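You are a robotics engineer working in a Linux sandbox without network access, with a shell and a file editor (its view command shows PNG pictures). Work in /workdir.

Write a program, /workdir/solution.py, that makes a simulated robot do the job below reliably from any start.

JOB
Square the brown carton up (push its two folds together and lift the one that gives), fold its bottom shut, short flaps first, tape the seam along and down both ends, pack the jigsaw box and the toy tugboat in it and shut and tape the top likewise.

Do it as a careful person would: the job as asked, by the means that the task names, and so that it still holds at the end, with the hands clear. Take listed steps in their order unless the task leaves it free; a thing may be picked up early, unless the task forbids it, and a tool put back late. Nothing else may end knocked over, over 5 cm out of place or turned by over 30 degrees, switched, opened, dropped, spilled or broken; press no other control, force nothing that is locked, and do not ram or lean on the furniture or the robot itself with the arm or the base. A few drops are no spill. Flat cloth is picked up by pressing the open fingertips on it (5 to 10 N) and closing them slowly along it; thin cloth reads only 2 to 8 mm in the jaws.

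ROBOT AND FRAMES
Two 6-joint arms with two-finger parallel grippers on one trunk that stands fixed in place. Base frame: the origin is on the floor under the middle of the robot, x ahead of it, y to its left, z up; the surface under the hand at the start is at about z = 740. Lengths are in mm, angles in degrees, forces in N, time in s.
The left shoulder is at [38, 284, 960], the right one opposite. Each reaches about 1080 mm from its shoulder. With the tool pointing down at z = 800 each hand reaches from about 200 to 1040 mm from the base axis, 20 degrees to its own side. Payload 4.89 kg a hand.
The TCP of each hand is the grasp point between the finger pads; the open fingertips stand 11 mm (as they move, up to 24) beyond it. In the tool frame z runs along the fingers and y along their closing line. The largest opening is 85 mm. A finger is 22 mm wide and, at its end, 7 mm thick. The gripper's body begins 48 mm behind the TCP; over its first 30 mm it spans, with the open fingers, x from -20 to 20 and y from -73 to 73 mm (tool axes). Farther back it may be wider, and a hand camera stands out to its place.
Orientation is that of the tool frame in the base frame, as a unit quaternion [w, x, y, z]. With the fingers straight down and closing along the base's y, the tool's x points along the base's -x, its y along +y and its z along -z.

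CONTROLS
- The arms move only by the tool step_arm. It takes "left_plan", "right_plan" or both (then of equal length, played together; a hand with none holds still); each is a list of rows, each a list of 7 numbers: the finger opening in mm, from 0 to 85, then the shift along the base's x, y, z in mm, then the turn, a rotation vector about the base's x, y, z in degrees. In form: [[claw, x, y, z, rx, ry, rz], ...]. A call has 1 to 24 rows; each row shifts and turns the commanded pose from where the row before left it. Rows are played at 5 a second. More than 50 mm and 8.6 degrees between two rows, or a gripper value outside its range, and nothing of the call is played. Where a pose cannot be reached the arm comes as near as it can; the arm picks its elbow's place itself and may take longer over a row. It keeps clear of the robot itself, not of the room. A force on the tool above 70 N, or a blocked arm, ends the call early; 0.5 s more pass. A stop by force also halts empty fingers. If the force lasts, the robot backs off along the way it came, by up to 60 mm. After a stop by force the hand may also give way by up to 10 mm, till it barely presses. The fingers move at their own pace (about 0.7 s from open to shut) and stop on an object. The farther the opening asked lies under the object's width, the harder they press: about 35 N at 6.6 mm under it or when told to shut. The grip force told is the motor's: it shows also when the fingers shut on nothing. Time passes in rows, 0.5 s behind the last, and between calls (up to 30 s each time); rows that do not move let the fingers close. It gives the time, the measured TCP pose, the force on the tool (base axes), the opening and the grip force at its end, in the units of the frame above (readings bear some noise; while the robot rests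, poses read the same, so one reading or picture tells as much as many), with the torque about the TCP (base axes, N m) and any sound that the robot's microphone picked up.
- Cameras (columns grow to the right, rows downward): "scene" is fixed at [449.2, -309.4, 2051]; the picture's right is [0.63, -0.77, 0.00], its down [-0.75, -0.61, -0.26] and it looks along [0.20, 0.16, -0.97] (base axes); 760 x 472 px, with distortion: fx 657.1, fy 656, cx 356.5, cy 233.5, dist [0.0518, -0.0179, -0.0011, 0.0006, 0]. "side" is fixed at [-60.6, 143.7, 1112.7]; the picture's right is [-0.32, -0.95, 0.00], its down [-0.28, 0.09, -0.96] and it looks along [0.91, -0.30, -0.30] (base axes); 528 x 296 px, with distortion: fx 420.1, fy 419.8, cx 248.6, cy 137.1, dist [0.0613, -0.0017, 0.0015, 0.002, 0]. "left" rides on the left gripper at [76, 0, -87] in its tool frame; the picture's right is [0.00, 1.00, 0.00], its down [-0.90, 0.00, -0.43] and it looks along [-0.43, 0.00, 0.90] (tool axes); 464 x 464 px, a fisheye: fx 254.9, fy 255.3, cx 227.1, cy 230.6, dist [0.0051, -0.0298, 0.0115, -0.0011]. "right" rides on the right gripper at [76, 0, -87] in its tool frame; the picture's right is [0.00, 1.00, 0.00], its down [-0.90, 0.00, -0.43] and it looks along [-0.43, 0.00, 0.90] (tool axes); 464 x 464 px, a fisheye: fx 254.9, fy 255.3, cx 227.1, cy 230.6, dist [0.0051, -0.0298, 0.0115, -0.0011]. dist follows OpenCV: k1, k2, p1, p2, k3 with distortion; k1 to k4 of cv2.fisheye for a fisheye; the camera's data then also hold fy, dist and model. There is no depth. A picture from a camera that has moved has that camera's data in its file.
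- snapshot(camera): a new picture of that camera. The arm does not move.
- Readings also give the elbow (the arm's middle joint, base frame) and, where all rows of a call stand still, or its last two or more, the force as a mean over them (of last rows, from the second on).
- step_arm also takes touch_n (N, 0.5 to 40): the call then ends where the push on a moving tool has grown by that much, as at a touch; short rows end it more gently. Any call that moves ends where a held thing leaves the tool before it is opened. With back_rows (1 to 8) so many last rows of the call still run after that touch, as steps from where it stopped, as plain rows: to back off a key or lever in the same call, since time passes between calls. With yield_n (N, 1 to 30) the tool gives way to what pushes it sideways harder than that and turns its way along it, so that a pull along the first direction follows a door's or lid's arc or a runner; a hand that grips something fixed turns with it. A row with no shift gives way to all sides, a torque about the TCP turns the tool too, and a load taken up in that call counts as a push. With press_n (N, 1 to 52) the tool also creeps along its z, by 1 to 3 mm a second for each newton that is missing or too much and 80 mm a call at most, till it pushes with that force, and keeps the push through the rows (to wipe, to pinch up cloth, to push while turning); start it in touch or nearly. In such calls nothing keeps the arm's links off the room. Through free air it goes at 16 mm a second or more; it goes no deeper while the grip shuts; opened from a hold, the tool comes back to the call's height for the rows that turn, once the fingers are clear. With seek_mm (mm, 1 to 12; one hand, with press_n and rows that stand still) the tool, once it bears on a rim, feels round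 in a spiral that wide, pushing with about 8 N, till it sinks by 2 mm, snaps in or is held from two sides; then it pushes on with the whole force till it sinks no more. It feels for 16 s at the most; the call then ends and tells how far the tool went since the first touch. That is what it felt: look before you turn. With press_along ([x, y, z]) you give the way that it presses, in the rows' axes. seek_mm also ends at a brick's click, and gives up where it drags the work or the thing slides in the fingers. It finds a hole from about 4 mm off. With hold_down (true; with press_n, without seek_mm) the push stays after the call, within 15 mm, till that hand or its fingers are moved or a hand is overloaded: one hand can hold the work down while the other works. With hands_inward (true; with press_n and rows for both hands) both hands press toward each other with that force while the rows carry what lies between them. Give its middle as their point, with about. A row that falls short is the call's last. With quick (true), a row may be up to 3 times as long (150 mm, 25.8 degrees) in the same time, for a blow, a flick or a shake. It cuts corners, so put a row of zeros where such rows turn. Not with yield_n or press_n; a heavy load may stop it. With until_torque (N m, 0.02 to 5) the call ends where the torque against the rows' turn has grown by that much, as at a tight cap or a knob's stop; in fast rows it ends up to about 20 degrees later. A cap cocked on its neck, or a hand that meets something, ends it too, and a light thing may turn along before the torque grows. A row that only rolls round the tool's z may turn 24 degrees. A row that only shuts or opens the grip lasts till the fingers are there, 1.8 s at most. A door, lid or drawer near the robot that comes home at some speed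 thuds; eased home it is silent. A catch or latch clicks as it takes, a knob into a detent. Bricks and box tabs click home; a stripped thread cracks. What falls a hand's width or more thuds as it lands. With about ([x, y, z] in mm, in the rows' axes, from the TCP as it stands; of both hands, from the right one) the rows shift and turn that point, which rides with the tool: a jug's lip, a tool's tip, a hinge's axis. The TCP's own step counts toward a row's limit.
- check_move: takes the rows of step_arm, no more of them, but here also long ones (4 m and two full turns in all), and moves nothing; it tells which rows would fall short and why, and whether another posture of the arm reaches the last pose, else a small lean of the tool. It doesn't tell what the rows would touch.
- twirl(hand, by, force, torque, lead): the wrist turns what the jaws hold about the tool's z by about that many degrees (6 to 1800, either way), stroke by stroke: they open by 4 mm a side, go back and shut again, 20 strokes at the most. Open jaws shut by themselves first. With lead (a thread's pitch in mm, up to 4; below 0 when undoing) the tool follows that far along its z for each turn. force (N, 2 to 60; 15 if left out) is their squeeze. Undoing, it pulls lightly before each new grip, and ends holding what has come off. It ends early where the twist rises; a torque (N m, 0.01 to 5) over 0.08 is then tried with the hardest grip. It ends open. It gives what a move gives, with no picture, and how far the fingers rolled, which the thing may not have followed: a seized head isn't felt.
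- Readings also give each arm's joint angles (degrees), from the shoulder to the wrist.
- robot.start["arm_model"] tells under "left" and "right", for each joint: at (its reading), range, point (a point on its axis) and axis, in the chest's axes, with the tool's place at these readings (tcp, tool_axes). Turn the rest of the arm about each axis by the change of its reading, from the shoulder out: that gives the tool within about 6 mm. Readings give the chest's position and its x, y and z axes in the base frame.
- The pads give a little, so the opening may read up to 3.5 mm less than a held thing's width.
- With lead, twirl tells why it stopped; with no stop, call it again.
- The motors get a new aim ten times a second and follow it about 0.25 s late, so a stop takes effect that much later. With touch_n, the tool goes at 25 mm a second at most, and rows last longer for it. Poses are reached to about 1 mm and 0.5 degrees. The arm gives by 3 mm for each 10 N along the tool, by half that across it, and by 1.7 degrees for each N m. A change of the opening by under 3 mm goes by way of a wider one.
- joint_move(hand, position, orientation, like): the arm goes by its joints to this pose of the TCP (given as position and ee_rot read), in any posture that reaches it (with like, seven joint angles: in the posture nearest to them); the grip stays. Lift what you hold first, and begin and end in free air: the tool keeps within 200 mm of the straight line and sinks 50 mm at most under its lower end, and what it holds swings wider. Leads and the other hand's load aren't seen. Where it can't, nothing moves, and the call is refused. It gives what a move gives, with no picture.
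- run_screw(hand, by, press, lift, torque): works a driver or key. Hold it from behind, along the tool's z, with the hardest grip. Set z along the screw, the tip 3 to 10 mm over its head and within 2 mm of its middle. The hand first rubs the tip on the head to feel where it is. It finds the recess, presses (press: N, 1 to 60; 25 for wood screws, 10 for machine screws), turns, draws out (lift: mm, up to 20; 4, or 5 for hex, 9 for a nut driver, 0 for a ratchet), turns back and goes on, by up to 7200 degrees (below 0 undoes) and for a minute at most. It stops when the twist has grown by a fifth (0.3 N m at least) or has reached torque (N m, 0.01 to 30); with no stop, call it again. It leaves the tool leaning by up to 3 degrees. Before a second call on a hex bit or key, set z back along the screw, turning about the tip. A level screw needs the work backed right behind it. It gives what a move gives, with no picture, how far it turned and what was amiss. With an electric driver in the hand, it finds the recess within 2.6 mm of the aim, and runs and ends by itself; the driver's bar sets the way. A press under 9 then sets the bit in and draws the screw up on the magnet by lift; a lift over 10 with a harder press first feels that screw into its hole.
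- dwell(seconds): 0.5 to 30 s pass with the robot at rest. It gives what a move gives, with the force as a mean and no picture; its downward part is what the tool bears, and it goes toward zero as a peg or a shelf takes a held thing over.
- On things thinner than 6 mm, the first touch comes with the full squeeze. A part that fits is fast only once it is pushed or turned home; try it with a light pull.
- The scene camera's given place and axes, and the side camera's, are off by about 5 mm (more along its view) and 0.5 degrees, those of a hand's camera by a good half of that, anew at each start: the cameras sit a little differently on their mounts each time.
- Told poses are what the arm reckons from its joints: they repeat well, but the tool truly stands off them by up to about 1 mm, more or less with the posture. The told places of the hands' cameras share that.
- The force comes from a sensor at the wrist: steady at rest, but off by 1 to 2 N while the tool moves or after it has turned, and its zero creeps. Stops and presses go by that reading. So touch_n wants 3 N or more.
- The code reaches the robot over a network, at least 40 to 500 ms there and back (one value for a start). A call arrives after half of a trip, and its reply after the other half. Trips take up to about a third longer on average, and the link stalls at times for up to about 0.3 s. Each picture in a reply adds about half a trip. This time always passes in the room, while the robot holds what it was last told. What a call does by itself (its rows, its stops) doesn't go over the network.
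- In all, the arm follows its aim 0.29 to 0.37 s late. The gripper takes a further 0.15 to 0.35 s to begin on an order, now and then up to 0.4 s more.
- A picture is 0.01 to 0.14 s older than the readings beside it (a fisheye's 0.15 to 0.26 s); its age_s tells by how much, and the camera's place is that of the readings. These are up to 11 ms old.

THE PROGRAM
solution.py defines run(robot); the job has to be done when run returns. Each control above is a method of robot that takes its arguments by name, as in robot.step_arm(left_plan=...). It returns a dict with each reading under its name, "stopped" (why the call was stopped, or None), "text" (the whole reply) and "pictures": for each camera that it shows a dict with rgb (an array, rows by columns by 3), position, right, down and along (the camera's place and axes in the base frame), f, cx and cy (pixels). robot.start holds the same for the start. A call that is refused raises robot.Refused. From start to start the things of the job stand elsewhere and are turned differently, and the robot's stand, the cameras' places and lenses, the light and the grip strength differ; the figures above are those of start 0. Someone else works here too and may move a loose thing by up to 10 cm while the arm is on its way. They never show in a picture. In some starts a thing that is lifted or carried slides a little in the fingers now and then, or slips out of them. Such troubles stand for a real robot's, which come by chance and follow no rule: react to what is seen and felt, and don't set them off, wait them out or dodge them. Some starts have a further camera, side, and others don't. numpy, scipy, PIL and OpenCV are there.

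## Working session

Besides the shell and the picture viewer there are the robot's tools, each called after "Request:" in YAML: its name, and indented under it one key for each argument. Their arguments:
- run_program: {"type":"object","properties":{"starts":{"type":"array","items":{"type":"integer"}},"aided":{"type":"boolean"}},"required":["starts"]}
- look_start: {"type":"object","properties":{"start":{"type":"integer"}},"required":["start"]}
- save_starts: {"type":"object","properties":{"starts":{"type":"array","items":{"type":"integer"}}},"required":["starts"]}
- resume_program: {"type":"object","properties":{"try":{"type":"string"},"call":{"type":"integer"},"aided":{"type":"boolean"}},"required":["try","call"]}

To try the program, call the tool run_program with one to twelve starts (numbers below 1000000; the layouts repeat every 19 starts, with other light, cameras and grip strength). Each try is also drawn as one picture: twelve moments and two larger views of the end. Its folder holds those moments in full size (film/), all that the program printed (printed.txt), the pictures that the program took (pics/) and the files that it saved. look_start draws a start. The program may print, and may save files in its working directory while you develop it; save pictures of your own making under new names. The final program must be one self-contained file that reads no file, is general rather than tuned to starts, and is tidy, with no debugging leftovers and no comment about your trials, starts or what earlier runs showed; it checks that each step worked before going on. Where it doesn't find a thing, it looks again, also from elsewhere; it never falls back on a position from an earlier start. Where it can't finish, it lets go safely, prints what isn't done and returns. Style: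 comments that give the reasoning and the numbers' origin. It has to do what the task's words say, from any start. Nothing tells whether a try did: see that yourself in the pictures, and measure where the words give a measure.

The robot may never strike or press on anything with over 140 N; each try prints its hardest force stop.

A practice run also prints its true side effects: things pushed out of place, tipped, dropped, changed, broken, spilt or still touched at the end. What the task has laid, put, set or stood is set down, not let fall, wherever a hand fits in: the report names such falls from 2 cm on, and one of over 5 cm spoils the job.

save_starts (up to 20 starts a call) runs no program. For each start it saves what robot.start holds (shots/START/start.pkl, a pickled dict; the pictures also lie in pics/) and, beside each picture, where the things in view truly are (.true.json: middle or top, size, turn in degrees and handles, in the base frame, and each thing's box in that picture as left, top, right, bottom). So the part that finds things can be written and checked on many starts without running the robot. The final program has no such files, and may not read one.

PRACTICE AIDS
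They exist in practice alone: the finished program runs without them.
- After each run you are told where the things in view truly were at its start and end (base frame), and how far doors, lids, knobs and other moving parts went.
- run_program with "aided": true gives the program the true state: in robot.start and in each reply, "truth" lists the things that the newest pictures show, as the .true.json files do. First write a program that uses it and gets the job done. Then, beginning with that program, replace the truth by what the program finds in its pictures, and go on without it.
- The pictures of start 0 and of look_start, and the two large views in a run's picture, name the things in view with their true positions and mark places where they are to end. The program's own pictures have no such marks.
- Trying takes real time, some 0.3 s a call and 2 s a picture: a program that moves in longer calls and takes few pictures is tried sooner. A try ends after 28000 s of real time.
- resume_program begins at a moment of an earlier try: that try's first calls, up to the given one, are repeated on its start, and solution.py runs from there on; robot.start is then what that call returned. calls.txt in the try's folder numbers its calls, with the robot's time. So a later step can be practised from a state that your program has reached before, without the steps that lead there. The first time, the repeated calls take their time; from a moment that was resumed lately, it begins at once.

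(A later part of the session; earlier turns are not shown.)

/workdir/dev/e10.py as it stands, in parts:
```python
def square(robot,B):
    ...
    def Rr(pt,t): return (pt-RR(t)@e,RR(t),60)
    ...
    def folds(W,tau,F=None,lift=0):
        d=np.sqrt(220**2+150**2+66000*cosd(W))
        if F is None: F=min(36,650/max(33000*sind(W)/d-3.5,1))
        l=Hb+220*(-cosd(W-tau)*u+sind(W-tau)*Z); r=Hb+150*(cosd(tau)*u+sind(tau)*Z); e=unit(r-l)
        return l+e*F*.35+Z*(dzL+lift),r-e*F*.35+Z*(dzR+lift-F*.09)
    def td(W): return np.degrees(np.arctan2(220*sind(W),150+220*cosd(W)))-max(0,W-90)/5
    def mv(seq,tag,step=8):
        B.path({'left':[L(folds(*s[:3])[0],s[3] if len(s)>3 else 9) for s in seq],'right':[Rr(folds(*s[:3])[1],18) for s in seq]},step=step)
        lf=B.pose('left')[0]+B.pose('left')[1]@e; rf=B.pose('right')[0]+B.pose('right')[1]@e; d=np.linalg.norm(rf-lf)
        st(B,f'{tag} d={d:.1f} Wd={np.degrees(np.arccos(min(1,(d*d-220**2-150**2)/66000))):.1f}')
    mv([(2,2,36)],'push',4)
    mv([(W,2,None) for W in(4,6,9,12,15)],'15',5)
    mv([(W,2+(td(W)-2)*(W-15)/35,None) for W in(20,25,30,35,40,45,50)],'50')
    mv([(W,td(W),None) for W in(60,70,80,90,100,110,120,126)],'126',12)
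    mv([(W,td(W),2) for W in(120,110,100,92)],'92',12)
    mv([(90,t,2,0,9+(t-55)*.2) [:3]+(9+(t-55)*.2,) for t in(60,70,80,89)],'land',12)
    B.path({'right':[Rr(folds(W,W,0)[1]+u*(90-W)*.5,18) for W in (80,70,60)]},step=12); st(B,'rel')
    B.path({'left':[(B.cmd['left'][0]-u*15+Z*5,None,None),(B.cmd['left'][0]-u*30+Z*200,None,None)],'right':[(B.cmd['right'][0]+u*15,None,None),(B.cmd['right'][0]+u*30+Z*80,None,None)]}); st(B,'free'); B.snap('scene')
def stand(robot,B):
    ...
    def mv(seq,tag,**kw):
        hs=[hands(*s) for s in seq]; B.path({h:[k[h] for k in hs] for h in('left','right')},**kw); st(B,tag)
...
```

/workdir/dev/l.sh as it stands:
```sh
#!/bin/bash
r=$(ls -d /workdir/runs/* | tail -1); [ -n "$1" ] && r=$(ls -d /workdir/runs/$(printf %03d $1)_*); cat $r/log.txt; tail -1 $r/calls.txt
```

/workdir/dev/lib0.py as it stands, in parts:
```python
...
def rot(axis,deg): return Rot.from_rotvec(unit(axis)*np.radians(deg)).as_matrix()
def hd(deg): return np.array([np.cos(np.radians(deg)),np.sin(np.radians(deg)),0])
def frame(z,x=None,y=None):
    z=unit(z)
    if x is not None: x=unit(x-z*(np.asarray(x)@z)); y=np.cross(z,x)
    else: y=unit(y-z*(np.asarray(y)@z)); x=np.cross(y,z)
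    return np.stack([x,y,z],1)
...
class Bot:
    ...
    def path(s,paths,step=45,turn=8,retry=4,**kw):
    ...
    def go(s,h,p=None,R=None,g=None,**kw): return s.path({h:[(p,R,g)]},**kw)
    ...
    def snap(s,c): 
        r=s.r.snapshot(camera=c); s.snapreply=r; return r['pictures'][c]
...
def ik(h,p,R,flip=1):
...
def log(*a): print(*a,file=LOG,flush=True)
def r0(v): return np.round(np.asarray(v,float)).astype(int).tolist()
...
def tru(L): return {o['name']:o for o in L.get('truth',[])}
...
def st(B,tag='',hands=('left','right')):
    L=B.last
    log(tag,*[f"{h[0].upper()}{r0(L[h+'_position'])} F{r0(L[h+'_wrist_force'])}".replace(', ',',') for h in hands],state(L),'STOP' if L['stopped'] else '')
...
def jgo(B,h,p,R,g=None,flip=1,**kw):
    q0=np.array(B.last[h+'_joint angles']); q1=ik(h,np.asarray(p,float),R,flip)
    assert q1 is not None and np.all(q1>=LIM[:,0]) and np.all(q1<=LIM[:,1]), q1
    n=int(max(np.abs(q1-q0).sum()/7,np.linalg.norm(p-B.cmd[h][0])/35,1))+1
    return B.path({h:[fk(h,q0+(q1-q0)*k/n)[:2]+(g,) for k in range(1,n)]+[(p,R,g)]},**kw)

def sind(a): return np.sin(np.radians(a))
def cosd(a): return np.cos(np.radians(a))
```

Request:
run_program:
  starts: [2]
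  aided: true

```text
start 2: the program crashed; ended at 65 s after 24 calls; force stops 0; side effects: none; picture: runs/019_start2/film.png
truly, at the start (base frame, mm): brown carton middle [639.0, -128.0, 742.0], turned -29.0 degrees; jigsaw box middle [569.0, 128.0, 760.0], turned -85.0 degrees; brown carton inside top [615.0, -171.0, 818.0], turned -29.0 degrees; toy tugboat middle [438.0, 15.0, 763.0], turned 132.0 degrees; brown carton back bottom flap middle [724.0, -283.0, 751.0], turned to 0.0 degrees (shut 90.0, open 0.0); brown carton left top flap middle [651.0, -32.0, 748.0], turned to 0.0 degrees (shut 90.0, open 0.0); brown carton front bottom flap middle [593.0, -210.0, 742.0], turned to 0.0 degrees (shut 90.0, open 0.0); brown carton back wall middle [770.0, -200.0, 751.0], turned to 178.0 degrees (shut 90.0, open 0.0); brown carton front top flap middle [684.0, -46.0, 742.0], turned to 0.0 degrees (shut 90.0, open 0.0); brown carton left bottom flap middle [564.0, -190.0, 748.0], turned to 0.0 degrees (shut 90.0, open 0.0); brown carton left wall middle [608.0, -111.0, 748.0], turned to 2.0 degrees (shut 90.0, open 0.0); red tape gun middle [961.0, -420.0, 769.0], turned 59.0 degrees; brown carton back top flap middle [815.0, -118.0, 751.0], turned to 0.0 degrees (shut 90.0, open 0.0)
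truly, at the end (base frame, mm): brown carton middle [631.0, -124.0, 742.0], turned -29.0 degrees; jigsaw box middle [569.0, 128.0, 760.0], turned -85.0 degrees; brown carton inside top [607.0, -168.0, 818.0], turned -29.0 degrees; toy tugboat middle [438.0, 15.0, 763.0], turned 132.0 degrees; brown carton right bottom flap middle [715.0, -274.0, 809.0], turned to 0.0 degrees (shut 90.0, open 0.0); brown carton back bottom flap middle [646.0, -240.0, 879.0], turned to 0.0 degrees (shut 90.0, open 0.0); brown carton left bottom flap middle [520.0, -165.0, 811.0], turned to 0.0 degrees (shut 90.0, open 0.0); brown carton right wall middle [759.0, -195.0, 810.0], turned to 62.9 degrees (shut 90.0, open 0.0); brown carton back wall middle [691.0, -158.0, 879.0], turned to 117.1 degrees (shut 90.0, open 0.0); brown carton front bottom flap middle [586.0, -207.0, 742.0], turned to 0.0 degrees (shut 90.0, open 0.0); brown carton left wall middle [564.0, -87.0, 811.0], turned to 62.9 degrees (shut 90.0, open 0.0); brown carton right top flap middle [803.0, -117.0, 809.0], turned to -0.0 degrees (shut 90.0, open 0.0); red tape gun middle [961.0, -420.0, 769.0], turned 59.0 degrees; brown carton back top flap middle [737.0, -76.0, 879.0], turned to 0.0 degrees (shut 90.0, open 0.0); brown carton left top flap middle [607.0, -8.0, 811.0], turned to 0.0 degrees (shut 90.0, open 0.0); brown carton front top flap middle [677.0, -42.0, 742.0], turned to 0.1 degrees (shut 90.0, open 0.0)
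truly, parts that move: brown carton back bottom flap turns from 90 (shut) to 0 (open) degrees: 0 at the start, 0 to 0 on the way, 0 at the end; brown carton left top flap turns from 90 (shut) to 0 (open) degrees: 0 at the start, 0 to 0 on the way, 0 at the end; brown carton front bottom flap turns from 90 (shut) to 0 (open) degrees: 0 at the start, 0 to 0 on the way, 0 at the end; brown carton back wall turns from 90 (shut) to 0 (open) degrees: 178 at the start, 51.7 to 178 on the way, 117.1 at the end; brown carton front top flap turns from 90 (shut) to 0 (open) degrees: 0 at the start, 0 to 0.1 on the way, 0.1 at the end; brown carton left bottom flap turns from 90 (shut) to 0 (open) degrees: 0 at the start, 0 to 0 on the way, 0 at the end; brown carton left wall turns from 90 (shut) to 0 (open) degrees: 2 at the start, 2 to 128.3 on the way, 62.9 at the end; brown carton back top flap turns from 90 (shut) to 0 (open) degrees: 0 at the start, 0 to 0 on the way, 0 at the end
solution.py:99: RuntimeWarning: invalid value encountered in cast
  def r0(v): return np.round(np.asarray(v,float)).astype(int).tolist()
Traceback (most recent call last):
  File "solution.py", line 193, in run
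    B=Bot(robot); square(robot,B); stand(robot,B)
                                   ~~~~~^^^^^^^^^
  File "solution.py", line 183, in stand
    B.go(h,H[h][0]*[1,1,0]+Z*980); jgo(B,h,H[h][0]*[1,1,0]+Z*980,H[h][1],50); B.go(h,*H[h])
                                   ~~~^^^^^^^^^^^^^^^^^^^^^^^^^^^^^^^^^^^^^^
  File "solution.py", line 129, in jgo
    assert q1 is not None and np.all(q1>=LIM[:,0]) and np.all(q1<=LIM[:,1]), q1
           ^^^^^^^^^^^^^^^^^^^^^^^^^^^^^^^^^^^^^^^^^^^^^^^^^^^^^^^^^^^^^^^^
AssertionError: None
```

```bash
cd /workdir/dev; ./l.sh; ./v.py H=400 scene
```

```text
dz -0.5296724180875572 0.9211966328381598
met L[496,-48,760] F[-1,1,0] R[845,-242,764] F[0,0,0] C[603,-109,742] y-29 t0 W=2  STOP
span 370.6775190057655
push d=370.0 Wd=1.6 L[496,-49,760] F[-28,15,5] R[844,-244,765] F[30,-16,1] C[603,-110,742] y-29 t0 W=2  
15 d=366.8 Wd=15.3 L[501,-52,807] F[-29,17,5] R[844,-244,766] F[27,-17,-1] C[605,-111,765] y-29 t12 W=15  
50 d=337.8 Wd=49.1 L[507,-55,834] F[-8,5,2] R[827,-234,834] F[6,-5,2] C[608,-113,779] y-29 t20 W=50  
126 d=178.3 Wd=126.3 L[565,-87,929] F[-3,2,2] R[745,-187,903] F[4,-2,-1] C[637,-128,827] y-29 t52 W=128  
   !! stopped in row 4 (right hand): the held thing left the tool; the commanded pose is now the measured one
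92 d=260.2 Wd=92.8 L[533,-68,887] F[-2,0,0] R[785,-209,885] F[1,-1,0] C[622,-120,806] y-29 t36 W=94  
land d=266.7 Wd=89.8 L[494,-48,762] F[-6,3,-1] R[716,-171,909] F[5,-3,0] C[643,-132,750] y-29 t2 W=108  
rel L[496,-49,762] F[-1,0,0] R[794,-214,895] F[4,-3,13] C[632,-125,742] y-29 t0 W=67  
   !! stopped in row 4 (right hand): the held thing left the tool; the commanded pose is now the measured one
free L[467,-33,961] F[0,0,0] R[818,-227,971] F[0,0,0] C[631,-124,742] y-29 t0 W=63  
right [-25, 33, 0, 97, 106, 43, 95]
left -9223372036854775808
24 65.0 s step_arm
/workdir/runs/019_start2
```

```bash
cd /workdir/dev
python3 - <<'E'
e=open('e10.py').read()
a=e.index("    mv([(W,td(W),2) for W in(120"); b=e.index("    B.path({'left':[(B.cmd['left'][0]-u*15")
e=e[:a]+'''    H0=Hb.copy(); H1=np.array([640,-90,743.5])+110*hd(-75); c0={h:B.cmd[h] for h in B.cmd}; dy=-75-c['yaw']
    B.path({h:[(H0+(H1-H0)*k+rot(Z,dy*k)@(c0[h][0]-H0)+Z*l,rot(Z,dy*k)@c0[h][1],60) for k,l in[(0,10)]+[(j/8,10) for j in range(1,9)]+[(1,0)]] for h in c0},step=20); st(B,'moved')
    Hb=H1; u=hd(-75); v=hd(15)
    mv([(W,td(W),2) for W in(120,110,100,92)],'92',12)
    mv([(W,t,2,l) [:3]+(l,) for W,t,l in((87,60,12),(82,65,14),(78,70,16),(75,74,17))],'land',12)
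    B.path({'right':[Rr(folds(W,W,0)[1]+u*(75-W)*1.2,18) for W in (70,62)]},step=12); st(B,'rel')
'''+e[b:]
open('e10.py','w').write(e)
E
cat lib0.py e10.py > ../solution.py
```

```text
(no output)
```

Request:
run_program:
  starts: [2]
  aided: true

```text
start 2: the program ran to its end; ended at 88 s after 35 calls; force stops 0; side effects: toy carton left bottom is still touched; toy carton right bottom is still touched; picture: runs/020_start2/film.png
truly, at the start (base frame, mm): brown carton middle [639.0, -128.0, 742.0], turned -29.0 degrees; jigsaw box middle [569.0, 128.0, 760.0], turned -85.0 degrees; brown carton inside top [615.0, -171.0, 818.0], turned -29.0 degrees; toy tugboat middle [438.0, 15.0, 763.0], turned 132.0 degrees; brown carton back bottom flap middle [724.0, -283.0, 751.0], turned to 0.0 degrees (shut 90.0, open 0.0); brown carton left top flap middle [651.0, -32.0, 748.0], turned to 0.0 degrees (shut 90.0, open 0.0); brown carton front bottom flap middle [593.0, -210.0, 742.0], turned to 0.0 degrees (shut 90.0, open 0.0); brown carton back wall middle [770.0, -200.0, 751.0], turned to 178.0 degrees (shut 90.0, open 0.0); brown carton front top flap middle [684.0, -46.0, 742.0], turned to 0.0 degrees (shut 90.0, open 0.0); brown carton left bottom flap middle [564.0, -190.0, 748.0], turned to 0.0 degrees (shut 90.0, open 0.0); brown carton left wall middle [608.0, -111.0, 748.0], turned to 2.0 degrees (shut 90.0, open 0.0); red tape gun middle [961.0, -420.0, 769.0], turned 59.0 degrees; brown carton back top flap middle [815.0, -118.0, 751.0], turned to 0.0 degrees (shut 90.0, open 0.0)
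truly, at the end (base frame, mm): brown carton middle [641.0, -195.0, 873.0], turned 1.0 degrees; jigsaw box middle [569.0, 128.0, 760.0], turned -85.0 degrees; brown carton inside top [640.0, -118.0, 922.0], turned 1.0 degrees; toy tugboat middle [438.0, 15.0, 763.0], turned 132.0 degrees; brown carton right bottom flap middle [752.0, -117.0, 964.0], turned to -0.3 degrees (shut 90.0, open 0.0); brown carton left bottom flap middle [529.0, -119.0, 961.0], turned to 1.2 degrees (shut 90.0, open 0.0); brown carton right wall middle [753.0, -117.0, 874.0], turned to 89.4 degrees (shut 90.0, open 0.0); brown carton left wall middle [529.0, -119.0, 872.0], turned to 89.5 degrees (shut 90.0, open 0.0); brown carton front bottom flap middle [640.0, -195.0, 967.0], turned to 0.1 degrees (shut 90.0, open 0.0); brown carton back bottom flap middle [640.0, -41.0, 966.0], turned to 0.0 degrees (shut 90.0, open 0.0); brown carton back wall middle [641.0, -41.0, 873.0], turned to 90.6 degrees (shut 90.0, open 0.0); brown carton right top flap middle [754.0, -117.0, 784.0], turned to -0.0 degrees (shut 90.0, open 0.0); brown carton left top flap middle [530.0, -119.0, 782.0], turned to 0.0 degrees (shut 90.0, open 0.0); brown carton front top flap middle [642.0, -195.0, 779.0], turned to 0.1 degrees (shut 90.0, open 0.0); brown carton back top flap middle [642.0, -42.0, 779.0], turned to 1.3 degrees (shut 90.0, open 0.0); leaflet middle [986.0, 53.0, 873.0], turned -48.0 degrees
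truly, parts that move: brown carton back bottom flap turns from 90 (shut) to 0 (open) degrees: 0 at the start, 0 to 0 on the way, 0 at the end; brown carton left top flap turns from 90 (shut) to 0 (open) degrees: 0 at the start, 0 to 0 on the way, 0 at the end; brown carton front bottom flap turns from 90 (shut) to 0 (open) degrees: 0 at the start, 0 to 0.1 on the way, 0.1 at the end; brown carton back wall turns from 90 (shut) to 0 (open) degrees: 178 at the start, 50 to 178 on the way, 90.6 at the end; brown carton front top flap turns from 90 (shut) to 0 (open) degrees: 0 at the start, 0 to 0.1 on the way, 0.1 at the end; brown carton left bottom flap turns from 90 (shut) to 0 (open) degrees: 0 at the start, 0 to 1.7 on the way, 1.2 at the end; brown carton left wall turns from 90 (shut) to 0 (open) degrees: 2 at the start, 2 to 130 on the way, 89.5 at the end; brown carton back top flap turns from 90 (shut) to 0 (open) degrees: 0 at the start, 0 to 1.3 on the way, 1.3 at the end
```

```bash
cd /workdir/dev; ./l.sh | tail -n +6; ./v.py H=400 scene
```

```text
50 d=337.8 Wd=49.1 L[507,-55,834] F[-8,5,2] R[827,-234,834] F[6,-5,2] C[608,-113,779] y-29 t20 W=50  
126 d=178.3 Wd=126.3 L[565,-87,929] F[-3,2,2] R[745,-187,903] F[4,-2,-1] C[637,-128,827] y-29 t52 W=128  
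   !! stopped in row 5 (right hand): the held thing left the tool; the commanded pose is now the measured one
moved L[629,-48,930] F[-3,6,5] R[683,-245,905] F[2,-4,-2] C[650,-130,828] y-75 t52 W=130  
92 d=259.3 Wd=93.2 L[618,-11,887] F[-2,3,2] R[695,-289,885] F[0,-2,1] C[644,-111,806] y-74 t36 W=95  
land d=295.4 Wd=75.7 L[607,30,762] F[-2,4,2] R[684,-250,904] F[0,-1,3] C[640,-93,746] y-74 t2 W=78  
rel L[607,30,762] F[-1,2,2] R[696,-292,892] F[0,-1,0] C[640,-95,742] y-74 t0 W=74  
free L[599,59,961] F[-2,2,2] R[704,-322,972] F[0,-1,0] C[640,-95,742] y-74 t0 W=74  
right [-20, 11, 0, 155, 199, 55, 161]
left [57, 33, 0, 99, 135, 137, -115]
pre L[441,-81,888] F[0,4,3] R[503,-291,890] F[2,-11,-2] C[640,-95,742] y-74 t0 W=74  
in L[510,-40,813] F[0,4,4] R[572,-249,814] F[3,-11,-1] C[640,-95,742] y-74 t0 W=74  
shut L[510,-38,813] F[-2,8,4] R[573,-251,815] F[4,-16,-2] C[641,-96,742] y-74 t0 W=74 Lb=2 Rb=1  
3.5 3.5
lift L[504,-18,905] F[-3,7,2] R[567,-230,908] F[3,-15,-2] C[640,-95,831] y-74 t0 W=90 Lb=2  
[-0.35, 0.2, -0.21] [0.81, 0.06, 0.71]
up L[529,-120,1013] F[-3,3,2] R[752,-118,1015] F[6,-8,-1] C[641,-195,905] y0 t91 W=90 Lb=2 Rb=-1  
down L[529,-120,982] F[-4,2,6] R[752,-118,983] F[8,-8,1] C[641,-195,873] y1 t90 Kt=1 W=90 Lb=1  
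35 88.0 s snapshot
/workdir/runs/020_start2
```

View /workdir/pics/a.png

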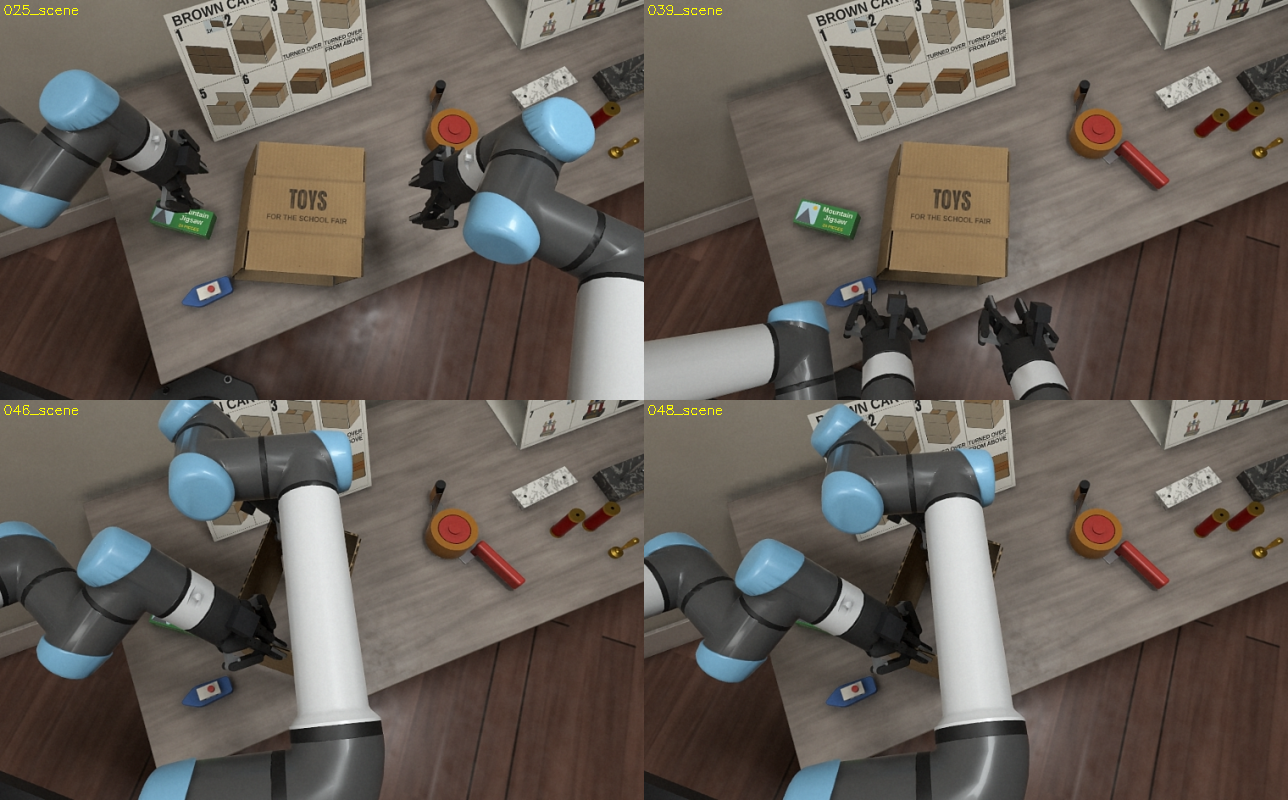

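```bash
cd /workdir/dev
cat > e11.py <<'E'
def piv(B):
    for n,o in tru(B.last).items():
        if 'pivot' in o: log('  ',n[13:],o['centre'],o['pivot'],o.get('handles'))
def run(robot):
    B=Bot(robot); B.gap={'left':0,'right':0}; piv(B)
    p,R=B.cmd['left']; B.go('left',g=40); st(B,'open')
    B.go('left',p-R[:,2]*90); st(B,'off')
    T=tru(B.last); w=T['brown carton left wall']; P=np.array(w['centre'],float); P[2]=926
    u=hd(0); v=hd(90); R=frame(-Z,x=-u); e=np.array([-10.5,0,22])
    def tip(a,r=55): return P+r*(sind(a)*u+cosd(a)*Z)+2*(-cosd(a)*u+sind(a)*Z)-R@e
    jgo(B,'left',tip(0)-u*20+Z*70,R,25); B.go('left',tip(0)-u*15); st(B,'pre'); B.snap('scene')
    for a in range(10,131,15):
        B.path({'left':[(tip(a-7),R,25),(tip(a),R,25),(tip(a),R,25),(tip(a),R,25)]},step=6); st(B,f'a={a}')
        if a in(55,100): B.snap('left')
    for a in (110,90,70,50):
        B.path({'left':[(tip(a+10),R,25),(tip(a),R,25),(tip(a),R,25),(tip(a),R,25)]},step=6); st(B,f'a={a}')
    B.go('left',tip(30)+Z*60); st(B,'off'); B.snap('left')
E
cat lib0.py e11.py > ../solution.py
```

```text
(no output)
```

Request:
resume_program:
  try: "020_start2"
  call: 34
  aided: true

```text
start 2: the program ran to its end; ended at 115 s after 23 calls; force stops 0; side effects: toy carton right bottom is still touched; picture: runs/021_start2/film.png
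truly, at the start (base frame, mm): brown carton middle [639.0, -128.0, 742.0], turned -29.0 degrees; jigsaw box middle [569.0, 128.0, 760.0], turned -85.0 degrees; brown carton inside top [615.0, -171.0, 818.0], turned -29.0 degrees; toy tugboat middle [438.0, 15.0, 763.0], turned 132.0 degrees; brown carton back bottom flap middle [724.0, -283.0, 751.0], turned to 0.0 degrees (shut 90.0, open 0.0); brown carton left top flap middle [651.0, -32.0, 748.0], turned to 0.0 degrees (shut 90.0, open 0.0); brown carton front bottom flap middle [593.0, -210.0, 742.0], turned to 0.0 degrees (shut 90.0, open 0.0); brown carton back wall middle [770.0, -200.0, 751.0], turned to 178.0 degrees (shut 90.0, open 0.0); brown carton front top flap middle [684.0, -46.0, 742.0], turned to 0.0 degrees (shut 90.0, open 0.0); brown carton left bottom flap middle [564.0, -190.0, 748.0], turned to 0.0 degrees (shut 90.0, open 0.0); brown carton left wall middle [608.0, -111.0, 748.0], turned to 2.0 degrees (shut 90.0, open 0.0); red tape gun middle [961.0, -420.0, 769.0], turned 59.0 degrees; brown carton back top flap middle [815.0, -118.0, 751.0], turned to 0.0 degrees (shut 90.0, open 0.0)
truly, at the end (base frame, mm): brown carton middle [640.0, -196.0, 872.0], turned 1.0 degrees; jigsaw box middle [569.0, 128.0, 760.0], turned -85.0 degrees; brown carton inside top [638.0, -119.0, 922.0], turned 1.0 degrees; toy tugboat middle [438.0, 15.0, 763.0], turned 132.0 degrees; brown carton right bottom flap middle [751.0, -116.0, 963.0], turned to -0.6 degrees (shut 90.0, open 0.0); brown carton right wall middle [751.0, -117.0, 873.0], turned to 89.0 degrees (shut 90.0, open 0.0); brown carton left bottom flap middle [528.0, -122.0, 962.0], turned to 1.2 degrees (shut 90.0, open 0.0); brown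 carton front bottom flap middle [640.0, -196.0, 966.0], turned to 0.1 degrees (shut 90.0, open 0.0); brown carton back bottom flap middle [638.0, -42.0, 966.0], turned to 0.0 degrees (shut 90.0, open 0.0); brown carton back wall middle [639.0, -43.0, 872.0], turned to 91.0 degrees (shut 90.0, open 0.0); brown carton left wall middle [528.0, -122.0, 872.0], turned to 89.0 degrees (shut 90.0, open 0.0); brown carton right top flap middle [752.0, -117.0, 783.0], turned to -0.0 degrees (shut 90.0, open 0.0); brown carton back top flap middle [639.0, -43.0, 778.0], turned to 0.7 degrees (shut 90.0, open 0.0); brown carton front top flap middle [641.0, -197.0, 779.0], turned to 0.1 degrees (shut 90.0, open 0.0); brown carton left top flap middle [528.0, -122.0, 782.0], turned to 0.0 degrees (shut 90.0, open 0.0); leaflet middle [986.0, 53.0, 873.0], turned -48.0 degrees
truly, parts that move: brown carton back bottom flap turns from 90 (shut) to 0 (open) degrees: 0 at the start, 0 to 0 on the way, 0 at the end; brown carton left top flap turns from 90 (shut) to 0 (open) degrees: 0 at the start, 0 to 0 on the way, 0 at the end; brown carton front bottom flap turns from 90 (shut) to 0 (open) degrees: 0 at the start, 0 to 0.1 on the way, 0.1 at the end; brown carton back wall turns from 90 (shut) to 0 (open) degrees: 178 at the start, 50 to 178 on the way, 91 at the end; brown carton front top flap turns from 90 (shut) to 0 (open) degrees: 0 at the start, 0 to 0.1 on the way, 0.1 at the end; brown carton left bottom flap turns from 90 (shut) to 0 (open) degrees: 0 at the start, 0 to 1.7 on the way, 1.2 at the end; brown carton left wall turns from 90 (shut) to 0 (open) degrees: 2 at the start, 2 to 130 on the way, 89 at the end; brown carton back top flap turns from 90 (shut) to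 0 (open) degrees: 0 at the start, 0 to 1.3 on the way, 0.7 at the end
```

```bash
cd /workdir/dev; ./l.sh; ./v.py H=400 left
```

```text
   left bottom flap [529.0, -119.0, 961.0] [529.0, -119.0, 923.0] [[529.0, -95.0, 991.0]]
   left wall [529.0, -119.0, 872.0] [531.0, -44.0, 871.0] None
   front bottom flap [640.0, -195.0, 967.0] [641.0, -195.0, 929.0] [[604.0, -195.0, 996.0]]
   back bottom flap [640.0, -41.0, 966.0] [640.0, -41.0, 928.0] [[675.0, -40.0, 997.0]]
   back wall [641.0, -41.0, 873.0] [751.0, -42.0, 874.0] None
   left top flap [530.0, -119.0, 782.0] [530.0, -119.0, 820.0] [[531.0, -119.0, 752.0]]
   front top flap [642.0, -195.0, 779.0] [642.0, -195.0, 817.0] [[643.0, -195.0, 749.0]]
   back top flap [642.0, -42.0, 779.0] [641.0, -41.0, 817.0] [[642.0, -43.0, 749.0]]
open L[529,-121,982] F[-2,4,2] R[752,-118,981] F[4,-7,-1] C[640,-196,873] y1 t90 Kt=1 W=89 Lb=1  
off L[530,-57,1043] F[-2,3,2] R[752,-118,981] F[5,-8,0] C[640,-196,873] y1 t90 Kt=1 W=89 Lb=1  
   !! left hand out of reach, approached as far as the arm can: row 1 (row 1: the arm would meet the other arm; short by 29.0 mm and 0.0 degrees)
pre L[496,-120,1065] F[1,-2,-1] R[752,-118,981] F[4,-8,-1] C[640,-196,873] y1 t90 Kt=1 W=89 Lb=1  
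   !! left hand out of reach, approached as far as the arm can: row 1 (row 1: the arm would meet the other arm; short by 6.0 mm and 0.0 degrees)
a=10 L[496,-120,1065] F[1,-2,-2] R[752,-118,981] F[4,-8,-1] C[640,-196,873] y1 t90 Kt=1 W=89 Lb=1  
   !! left hand out of reach, approached as far as the arm can: row 1 (row 1: the arm would meet the other arm; short by 6.0 mm and 0.0 degrees)
a=25 L[496,-120,1065] F[1,-2,-1] R[752,-118,981] F[4,-8,-1] C[640,-196,873] y1 t90 Kt=1 W=89 Lb=1  
   !! left hand out of reach, approached as far as the arm can: row 1 (row 1: the arm would meet the other arm; short by 6.0 mm and 0.0 degrees)
a=40 L[496,-120,1065] F[1,-2,-1] R[752,-118,981] F[4,-8,-1] C[640,-196,872] y1 t90 Kt=1 W=89 Lb=1  
   !! left hand out of reach, approached as far as the arm can: row 1 (row 1: the arm would meet the other arm; short by 6.0 mm and 0.0 degrees)
a=55 L[496,-120,1065] F[2,-1,-2] R[752,-118,981] F[4,-8,-1] C[640,-196,873] y1 t90 Kt=1 W=89 Lb=1  
   !! left hand out of reach, approached as far as the arm can: row 1 (row 1: the arm would meet the other arm; short by 6.0 mm and 0.0 degrees)
a=70 L[496,-120,1065] F[1,-1,-2] R[752,-118,981] F[4,-8,-1] C[640,-196,872] y1 t90 Kt=1 W=89 Lb=1  
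   !! left hand out of reach, approached as far as the arm can: row 1 (row 1: the arm would meet the other arm; short by 6.0 mm and 0.0 degrees)
a=85 L[496,-120,1065] F[1,-2,-2] R[752,-118,981] F[4,-8,-1] C[640,-196,872] y1 t90 Kt=1 W=89 Lb=1  
   !! left hand out of reach, approached as far as the arm can: row 1 (row 1: the arm would meet the other arm; short by 6.0 mm and 0.0 degrees)
a=100 L[496,-120,1065] F[2,-1,-2] R[752,-118,981] F[4,-8,-1] C[640,-196,872] y1 t90 Kt=1 W=89 Lb=1  
   !! left hand out of reach, approached as far as the arm can: row 1 (row 1: the arm would meet the other arm; short by 6.0 mm and 0.0 degrees)
a=115 L[496,-120,1065] F[1,-2,-1] R[752,-118,981] F[4,-8,-1] C[640,-196,872] y1 t90 Kt=1 W=89 Lb=1  
   !! left hand out of reach, approached as far as the arm can: row 1 (row 1: the arm would meet the other arm; short by 6.0 mm and 0.0 degrees)
a=130 L[496,-120,1065] F[1,-2,-2] R[752,-118,981] F[4,-8,-1] C[640,-196,872] y1 t90 Kt=1 W=89 Lb=1  
   !! left hand out of reach, approached as far as the arm can: row 1 (row 1: the arm would meet the other arm; short by 6.0 mm and 0.0 degrees)
a=110 L[496,-120,1065] F[1,-2,-2] R[752,-118,981] F[4,-8,-1] C[640,-196,872] y1 t90 Kt=1 W=89 Lb=1  
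   !! left hand out of reach, approached as far as the arm can: row 1 (row 1: the arm would meet the other arm; short by 6.0 mm and 0.0 degrees)
a=90 L[496,-120,1065] F[1,-1,-2] R[752,-118,981] F[4,-8,-1] C[640,-196,872] y1 t90 Kt=1 W=89 Lb=1  
   !! left hand out of reach, approached as far as the arm can: row 1 (row 1: the arm would meet the other arm; short by 6.0 mm and 0.0 degrees)
a=70 L[496,-120,1065] F[2,-2,-2] R[752,-118,981] F[4,-8,-1] C[640,-196,872] y1 t90 Kt=1 W=89 Lb=1  
   !! left hand out of reach, approached as far as the arm can: row 1 (row 1: the arm would meet the other arm; short by 6.0 mm and 0.0 degrees)
a=50 L[496,-120,1065] F[1,-2,-2] R[752,-118,981] F[4,-8,-1] C[640,-196,872] y1 t90 Kt=1 W=89 Lb=1  
   !! left hand out of reach, approached as far as the arm can: row 1 (row 1: the arm would meet the other arm; short by 24.0 mm and 0.0 degrees)
off L[496,-120,1065] F[1,-2,-2] R[752,-118,981] F[4,-8,-1] C[640,-196,872] y1 t90 Kt=1 W=89 Lb=1  
57 115.3 s snapshot
/workdir/runs/021_start2
```

```bash
cd /workdir/dev; sed -i 's/if odd: log(.   !!.,. | ..join(odd)\[:260\])/if odd and odd!=getattr(s,"odd",None): log("   !!"," | ".join(odd).replace("out of reach, approached as far as the arm can","short").replace("; the commanded pose is now the measured one","")[:200])\n            s.odd=odd/' lib0.py; grep -n "odd" lib0.py
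cat > e12.py <<'E'
def run(robot):
    B=Bot(robot); B.gap={'left':0,'right':0}
    B.path({h:[(None,None,40)] for h in B.cmd}); st(B,'open')
    B.path({h:[(B.cmd[h][0]-B.cmd[h][1][:,2]*90,None,40)] for h in B.cmd}); st(B,'off')
    B.last=robot.dwell(seconds=5); st(B,'dwell')
    T=tru(B.last); M=(np.array(T['brown carton left wall']['centre'])+T['brown carton right wall']['centre'])/2; M[2]=923
    u=hd(0); v=hd(90); e=np.array([-10.5,0,22]); S={'left':-1,'right':1}
    def tip(h,a,r=55,off=0,lean=8):
        o=S[h]*u; R=frame(-Z-o*np.tan(np.radians(lean)),x=o)
        return M+o*112+r*(-sind(a)*o+cosd(a)*Z)+2*(cosd(a)*o+sind(a)*Z)-R@e+off,R,25
    for h in('right','left'): jgo(B,h,*tip(h,0,off=S[h]*u*20+Z*70))
    B.path({h:[tip(h,0,off=S[h]*u*15)] for h in S}); st(B,'pre'); B.snap('scene')
    for a in list(range(10,131,15))+[110,90,70,50]:
        ok=B.path({h:[tip(h,a)]*3 for h in S},step=5); st(B,f'a={a}')
        if a in(55,100): B.snap('left')
        if not ok: break
    B.path({h:[(B.cmd[h][0]+Z*80+S[h]*u*20,None,None)] for h in S}); st(B,'off'); B.snap('left')
E
cat lib0.py e12.py > ../solution.py
```

```text
47:            odd=[l for l in s.last['text'].split('\n') if not l.startswith(('left_','right_','chest','t:','truth','left joints allow','right joints allow')) and 'as much as was asked' not in l]
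48:            if odd and odd!=getattr(s,"odd",None): log("   !!"," | ".join(odd).replace("out of reach, approached as far as the arm can","short").replace("; the commanded pose is now the measured one","")[:200])
49:            s.odd=odd
```

Request:
resume_program:
  try: "020_start2"
  call: 34
  aided: true

```text
start 2: the program ran to its end; ended at 149 s after 27 calls; force stops 0; side effects: none; picture: runs/022_start2/film.png
truly, at the start (base frame, mm): brown carton middle [639.0, -128.0, 742.0], turned -29.0 degrees; jigsaw box middle [569.0, 128.0, 760.0], turned -85.0 degrees; brown carton inside top [615.0, -171.0, 818.0], turned -29.0 degrees; toy tugboat middle [438.0, 15.0, 763.0], turned 132.0 degrees; brown carton back bottom flap middle [724.0, -283.0, 751.0], turned to 0.0 degrees (shut 90.0, open 0.0); brown carton left top flap middle [651.0, -32.0, 748.0], turned to 0.0 degrees (shut 90.0, open 0.0); brown carton front bottom flap middle [593.0, -210.0, 742.0], turned to 0.0 degrees (shut 90.0, open 0.0); brown carton back wall middle [770.0, -200.0, 751.0], turned to 178.0 degrees (shut 90.0, open 0.0); brown carton front top flap middle [684.0, -46.0, 742.0], turned to 0.0 degrees (shut 90.0, open 0.0); brown carton left bottom flap middle [564.0, -190.0, 748.0], turned to 0.0 degrees (shut 90.0, open 0.0); brown carton left wall middle [608.0, -111.0, 748.0], turned to 2.0 degrees (shut 90.0, open 0.0); red tape gun middle [961.0, -420.0, 769.0], turned 59.0 degrees; brown carton back top flap middle [815.0, -118.0, 751.0], turned to 0.0 degrees (shut 90.0, open 0.0)
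truly, at the end (base frame, mm): brown carton middle [640.0, -194.0, 871.0], turned 1.0 degrees; jigsaw box middle [569.0, 128.0, 760.0], turned -85.0 degrees; brown carton inside top [638.0, -117.0, 921.0], turned 1.0 degrees; toy tugboat middle [438.0, 15.0, 763.0], turned 132.0 degrees; brown carton right bottom flap middle [715.0, -114.0, 929.0], turned to 80.9 degrees (shut 90.0, open 0.0); brown carton left bottom flap middle [566.0, -119.0, 931.0], turned to 79.0 degrees (shut 90.0, open 0.0); brown carton back bottom flap middle [641.0, -40.0, 965.0], turned to 0.0 degrees (shut 90.0, open 0.0); brown carton front bottom flap middle [640.0, -194.0, 965.0], turned to 0.1 degrees (shut 90.0, open 0.0); brown carton right wall middle [752.0, -114.0, 871.0], turned to 88.3 degrees (shut 90.0, open 0.0); brown carton left wall middle [529.0, -119.0, 871.0], turned to 88.3 degrees (shut 90.0, open 0.0); brown carton back wall middle [641.0, -40.0, 871.0], turned to 91.7 degrees (shut 90.0, open 0.0); brown carton right top flap middle [752.0, -114.0, 782.0], turned to -0.0 degrees (shut 90.0, open 0.0); brown carton left top flap middle [529.0, -119.0, 782.0], turned to 0.0 degrees (shut 90.0, open 0.0); brown carton back top flap middle [641.0, -41.0, 778.0], turned to 1.1 degrees (shut 90.0, open 0.0); brown carton front top flap middle [640.0, -193.0, 778.0], turned to 0.3 degrees (shut 90.0, open 0.0); leaflet middle [986.0, 53.0, 873.0], turned -48.0 degrees
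truly, parts that move: brown carton back bottom flap turns from 90 (shut) to 0 (open) degrees: 0 at the start, 0 to 0 on the way, 0 at the end; brown carton left top flap turns from 90 (shut) to 0 (open) degrees: 0 at the start, 0 to 0 on the way, 0 at the end; brown carton front bottom flap turns from 90 (shut) to 0 (open) degrees: 0 at the start, 0 to 0.1 on the way, 0.1 at the end; brown carton back wall turns from 90 (shut) to 0 (open) degrees: 178 at the start, 90.5 to 178 on the way, 91.7 at the end; brown carton front top flap turns from 90 (shut) to 0 (open) degrees: 0 at the start, 0 to 0.3 on the way, 0.3 at the end; brown carton left bottom flap turns from 90 (shut) to 0 (open) degrees: 0 at the start, 0 to 148 on the way, 79 at the end; brown carton left wall turns from 90 (shut) to 0 (open) degrees: 2 at the start, 2 to 89.5 on the way, 88.3 at the end; brown carton back top flap turns from 90 (shut) to 0 (open) degrees: 0 at the start, 0 to 1.4 on the way, 1.1 at the end
```

```bash
cd /workdir/dev; ./l.sh; ./v.py H=400 left scene
```

```text
open L[529,-121,982] F[-2,4,1] R[752,-118,982] F[4,-8,0] C[641,-193,871] y1 t90 Kt=1 W=89  
   !! right hand short: row 2 (row 2: joint 3 at its end (1 is at the shoulder); short by 18.0 mm and 0.0 degrees)
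off L[530,-58,1044] F[-2,3,2] R[750,-67,1033] F[4,-9,0] C[641,-193,871] y1 t90 Kt=1 W=89  
dwell L[530,-58,1044] F[-3,3,2] R[750,-67,1033] F[4,-8,0] C[641,-193,871] y1 t90 Kt=1 W=89  
pre L[499,-115,999] F[1,-2,-2] R[783,-117,999] F[0,0,0] C[641,-193,871] y1 t90 Kt=1 W=89  
a=10 L[522,-115,998] F[-3,-2,-2] R[759,-116,998] F[4,0,0] C[640,-193,871] y1 t90 Kt=1 W=88 Lb=10 Rb=10  
a=25 L[535,-115,994] F[-4,-3,0] R[746,-116,994] F[5,0,1] C[639,-194,872] y1 t90 Kt=1 W=88 Lb=25 Rb=24  
a=40 L[548,-116,987] F[-4,-2,-1] R[734,-117,988] F[5,0,2] C[639,-194,871] y1 t90 Kt=1 W=88 Lb=40 Rb=39  
a=55 L[558,-116,978] F[-4,-2,0] R[723,-117,978] F[4,0,2] C[639,-194,871] y1 t90 Kt=1 W=88 Lb=54 Rb=55  
a=70 L[566,-115,965] F[-2,-2,1] R[716,-117,965] F[3,0,4] C[639,-194,871] y1 t90 Kt=1 W=88 Lb=69 Rb=71  
a=85 L[570,-115,953] F[-3,-2,3] R[713,-117,954] F[2,0,6] C[639,-194,871] y1 t90 Kt=1 W=88 Lb=83 Rb=84  
a=100 L[570,-115,938] F[-1,-2,4] R[712,-117,938] F[0,-2,6] C[639,-194,871] y1 t90 Kt=1 W=88 Lb=107 Rb=110  
a=115 L[567,-115,925] F[1,0,3] R[715,-117,925] F[-1,0,6] C[639,-194,871] y1 t90 Kt=1 W=88 Lb=128 Rb=132  
a=130 L[560,-115,912] F[2,-1,1] R[722,-116,912] F[-2,0,4] C[639,-194,871] y1 t90 Kt=1 W=88 Lb=148 Rb=151  
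a=110 L[568,-115,927] F[3,-2,-1] R[713,-117,927] F[-3,1,1] C[640,-194,871] y1 t90 Kt=1 W=88 Lb=124 Rb=127  
a=90 L[571,-116,946] F[0,-2,0] R[711,-117,946] F[0,0,1] C[640,-194,871] y1 t90 Kt=1 W=88 Lb=95 Rb=97  
a=70 L[567,-115,964] F[1,-2,-2] R[715,-116,964] F[0,0,0] C[640,-194,871] y1 t90 Kt=1 W=88 Lb=79 Rb=81  
a=50 L[557,-115,980] F[0,-2,-1] R[725,-117,980] F[0,0,0] C[640,-194,871] y1 t90 Kt=1 W=88 Lb=79 Rb=81  
off L[536,-115,1060] F[1,-2,-2] R[745,-117,1060] F[0,0,0] C[640,-194,871] y1 t90 Kt=1 W=88 Lb=79 Rb=81  
61 149.1 s snapshot
/workdir/runs/022_start2
```

```bash
cd /workdir/dev
cat > e13.py <<'E'
def run(robot):
    B=Bot(robot); B.gap={'left':25,'right':25}
    T=tru(B.last); M=(np.array(T['brown carton front bottom flap']['pivot'])+T['brown carton back bottom flap']['pivot'])/2; log(M)
    u=hd(0.5); v=hd(90.5); e=np.array([-10.5,0,22]); S={'left':1,'right':-1}
    def tip(h,a,r=48,off=0,lean=25):
        o=S[h]*v; R=frame(-Z-o*np.tan(np.radians(lean)),x=o)
        return M+o*77+r*(-sind(a)*o+cosd(a)*Z)+2*(cosd(a)*o+sind(a)*Z)-R@e+off,R,25
    B.path({h:[(B.cmd[h][0]+S[h]*v*120,None,None)] for h in S})
    for h in('right','left'): log(r0(ik(h,*tip(h,0)[:2]))); jgo(B,h,*tip(h,0,off=S[h]*v*30+Z*70))
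    B.path({h:[tip(h,0,off=S[h]*v*15)] for h in S}); st(B,'pre'); B.snap('scene')
    for a in [10,30,50,65,75,85,92,100]:
        ok=B.path({h:[tip(h,a)]*3 for h in S},step=6); st(B,f'a={a}')
        if not ok: break
    B.snap('left'); B.snap('scene')
    for w in (0,30):
        if w:
            B.path({h:[tip(h,a) for a in(60,75,90,96)] for h in S},step=6); st(B,'again')
            B.last=robot.dwell(seconds=30); st(B,'dwell')
        for a in [85,75,60,45,30]:
            ok=B.path({h:[tip(h,a)]*3 for h in S},step=6); st(B,f'a={a}')
E
cat lib0.py e13.py > ../solution.py
```

```text
(no output)
```

Request:
resume_program:
  try: "022_start2"
  call: 60
  aided: true

```text
start 2: the program ran to its end; ended at 231 s after 25 calls; force stops 3, the hardest at 79 N; side effects: none; picture: runs/023_start2/film.png
truly, at the start (base frame, mm): brown carton middle [639.0, -128.0, 742.0], turned -29.0 degrees; jigsaw box middle [569.0, 128.0, 760.0], turned -85.0 degrees; brown carton inside top [615.0, -171.0, 818.0], turned -29.0 degrees; toy tugboat middle [438.0, 15.0, 763.0], turned 132.0 degrees; brown carton back bottom flap middle [724.0, -283.0, 751.0], turned to 0.0 degrees (shut 90.0, open 0.0); brown carton left top flap middle [651.0, -32.0, 748.0], turned to 0.0 degrees (shut 90.0, open 0.0); brown carton front bottom flap middle [593.0, -210.0, 742.0], turned to 0.0 degrees (shut 90.0, open 0.0); brown carton back wall middle [770.0, -200.0, 751.0], turned to 178.0 degrees (shut 90.0, open 0.0); brown carton front top flap middle [684.0, -46.0, 742.0], turned to 0.0 degrees (shut 90.0, open 0.0); brown carton left bottom flap middle [564.0, -190.0, 748.0], turned to 0.0 degrees (shut 90.0, open 0.0); brown carton left wall middle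 [608.0, -111.0, 748.0], turned to 2.0 degrees (shut 90.0, open 0.0); red tape gun middle [961.0, -420.0, 769.0], turned 59.0 degrees; brown carton back top flap middle [815.0, -118.0, 751.0], turned to 0.0 degrees (shut 90.0, open 0.0)
truly, at the end (base frame, mm): brown carton middle [641.0, -193.0, 871.0], turned 0.0 degrees; jigsaw box middle [569.0, 128.0, 760.0], turned -85.0 degrees; brown carton inside top [641.0, -116.0, 921.0], turned 0.0 degrees; toy tugboat middle [438.0, 15.0, 763.0], turned 132.0 degrees; brown carton back bottom flap middle [642.0, -69.0, 950.0], turned to 53.1 degrees (shut 90.0, open 0.0); brown carton front bottom flap middle [641.0, -162.0, 950.0], turned to 53.1 degrees (shut 90.0, open 0.0); brown carton back wall middle [642.0, -39.0, 871.0], turned to 90.4 degrees (shut 90.0, open 0.0); brown carton left bottom flap middle [568.0, -116.0, 925.0], turned to 87.4 degrees (shut 90.0, open 0.0); brown carton right bottom flap middle [715.0, -116.0, 925.0], turned to 87.4 degrees (shut 90.0, open 0.0); brown carton left wall middle [530.0, -116.0, 871.0], turned to 89.6 degrees (shut 90.0, open 0.0); brown carton right wall middle [753.0, -115.0, 871.0], turned to 89.6 degrees (shut 90.0, open 0.0); brown carton front top flap middle [641.0, -193.0, 778.0], turned to -0.4 degrees (shut 90.0, open 0.0); brown carton back top flap middle [642.0, -40.0, 778.0], turned to 1.6 degrees (shut 90.0, open 0.0); brown carton left top flap middle [530.0, -116.0, 782.0], turned to 0.0 degrees (shut 90.0, open 0.0); leaflet middle [986.0, 53.0, 873.0], turned -48.0 degrees; red tape gun middle [961.0, -420.0, 769.0], turned 59.0 degrees
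truly, parts that move: brown carton back bottom flap turns from 90 (shut) to 0 (open) degrees: 0 at the start, 0 to 90.3 on the way, 53.1 at the end; brown carton left top flap turns from 90 (shut) to 0 (open) degrees: 0 at the start, 0 to 0 on the way, 0 at the end; brown carton front bottom flap turns from 90 (shut) to 0 (open) degrees: 0 at the start, 0 to 90.3 on the way, 53.1 at the end; brown carton back wall turns from 90 (shut) to 0 (open) degrees: 178 at the start, 90.1 to 178 on the way, 90.4 at the end; brown carton front top flap turns from 90 (shut) to 0 (open) degrees: 0 at the start, -1.2 to 1.3 on the way, -0.4 at the end; brown carton left bottom flap turns from 90 (shut) to 0 (open) degrees: 0 at the start, 0 to 148 on the way, 87.4 at the end; brown carton left wall turns from 90 (shut) to 0 (open) degrees: 2 at the start, 2 to 89.9 on the way, 89.6 at the end; brown carton back top flap turns from 90 (shut) to 0 (open) degrees: 0 at the start, -0.1 to 2.5 on the way, 1.6 at the end
```

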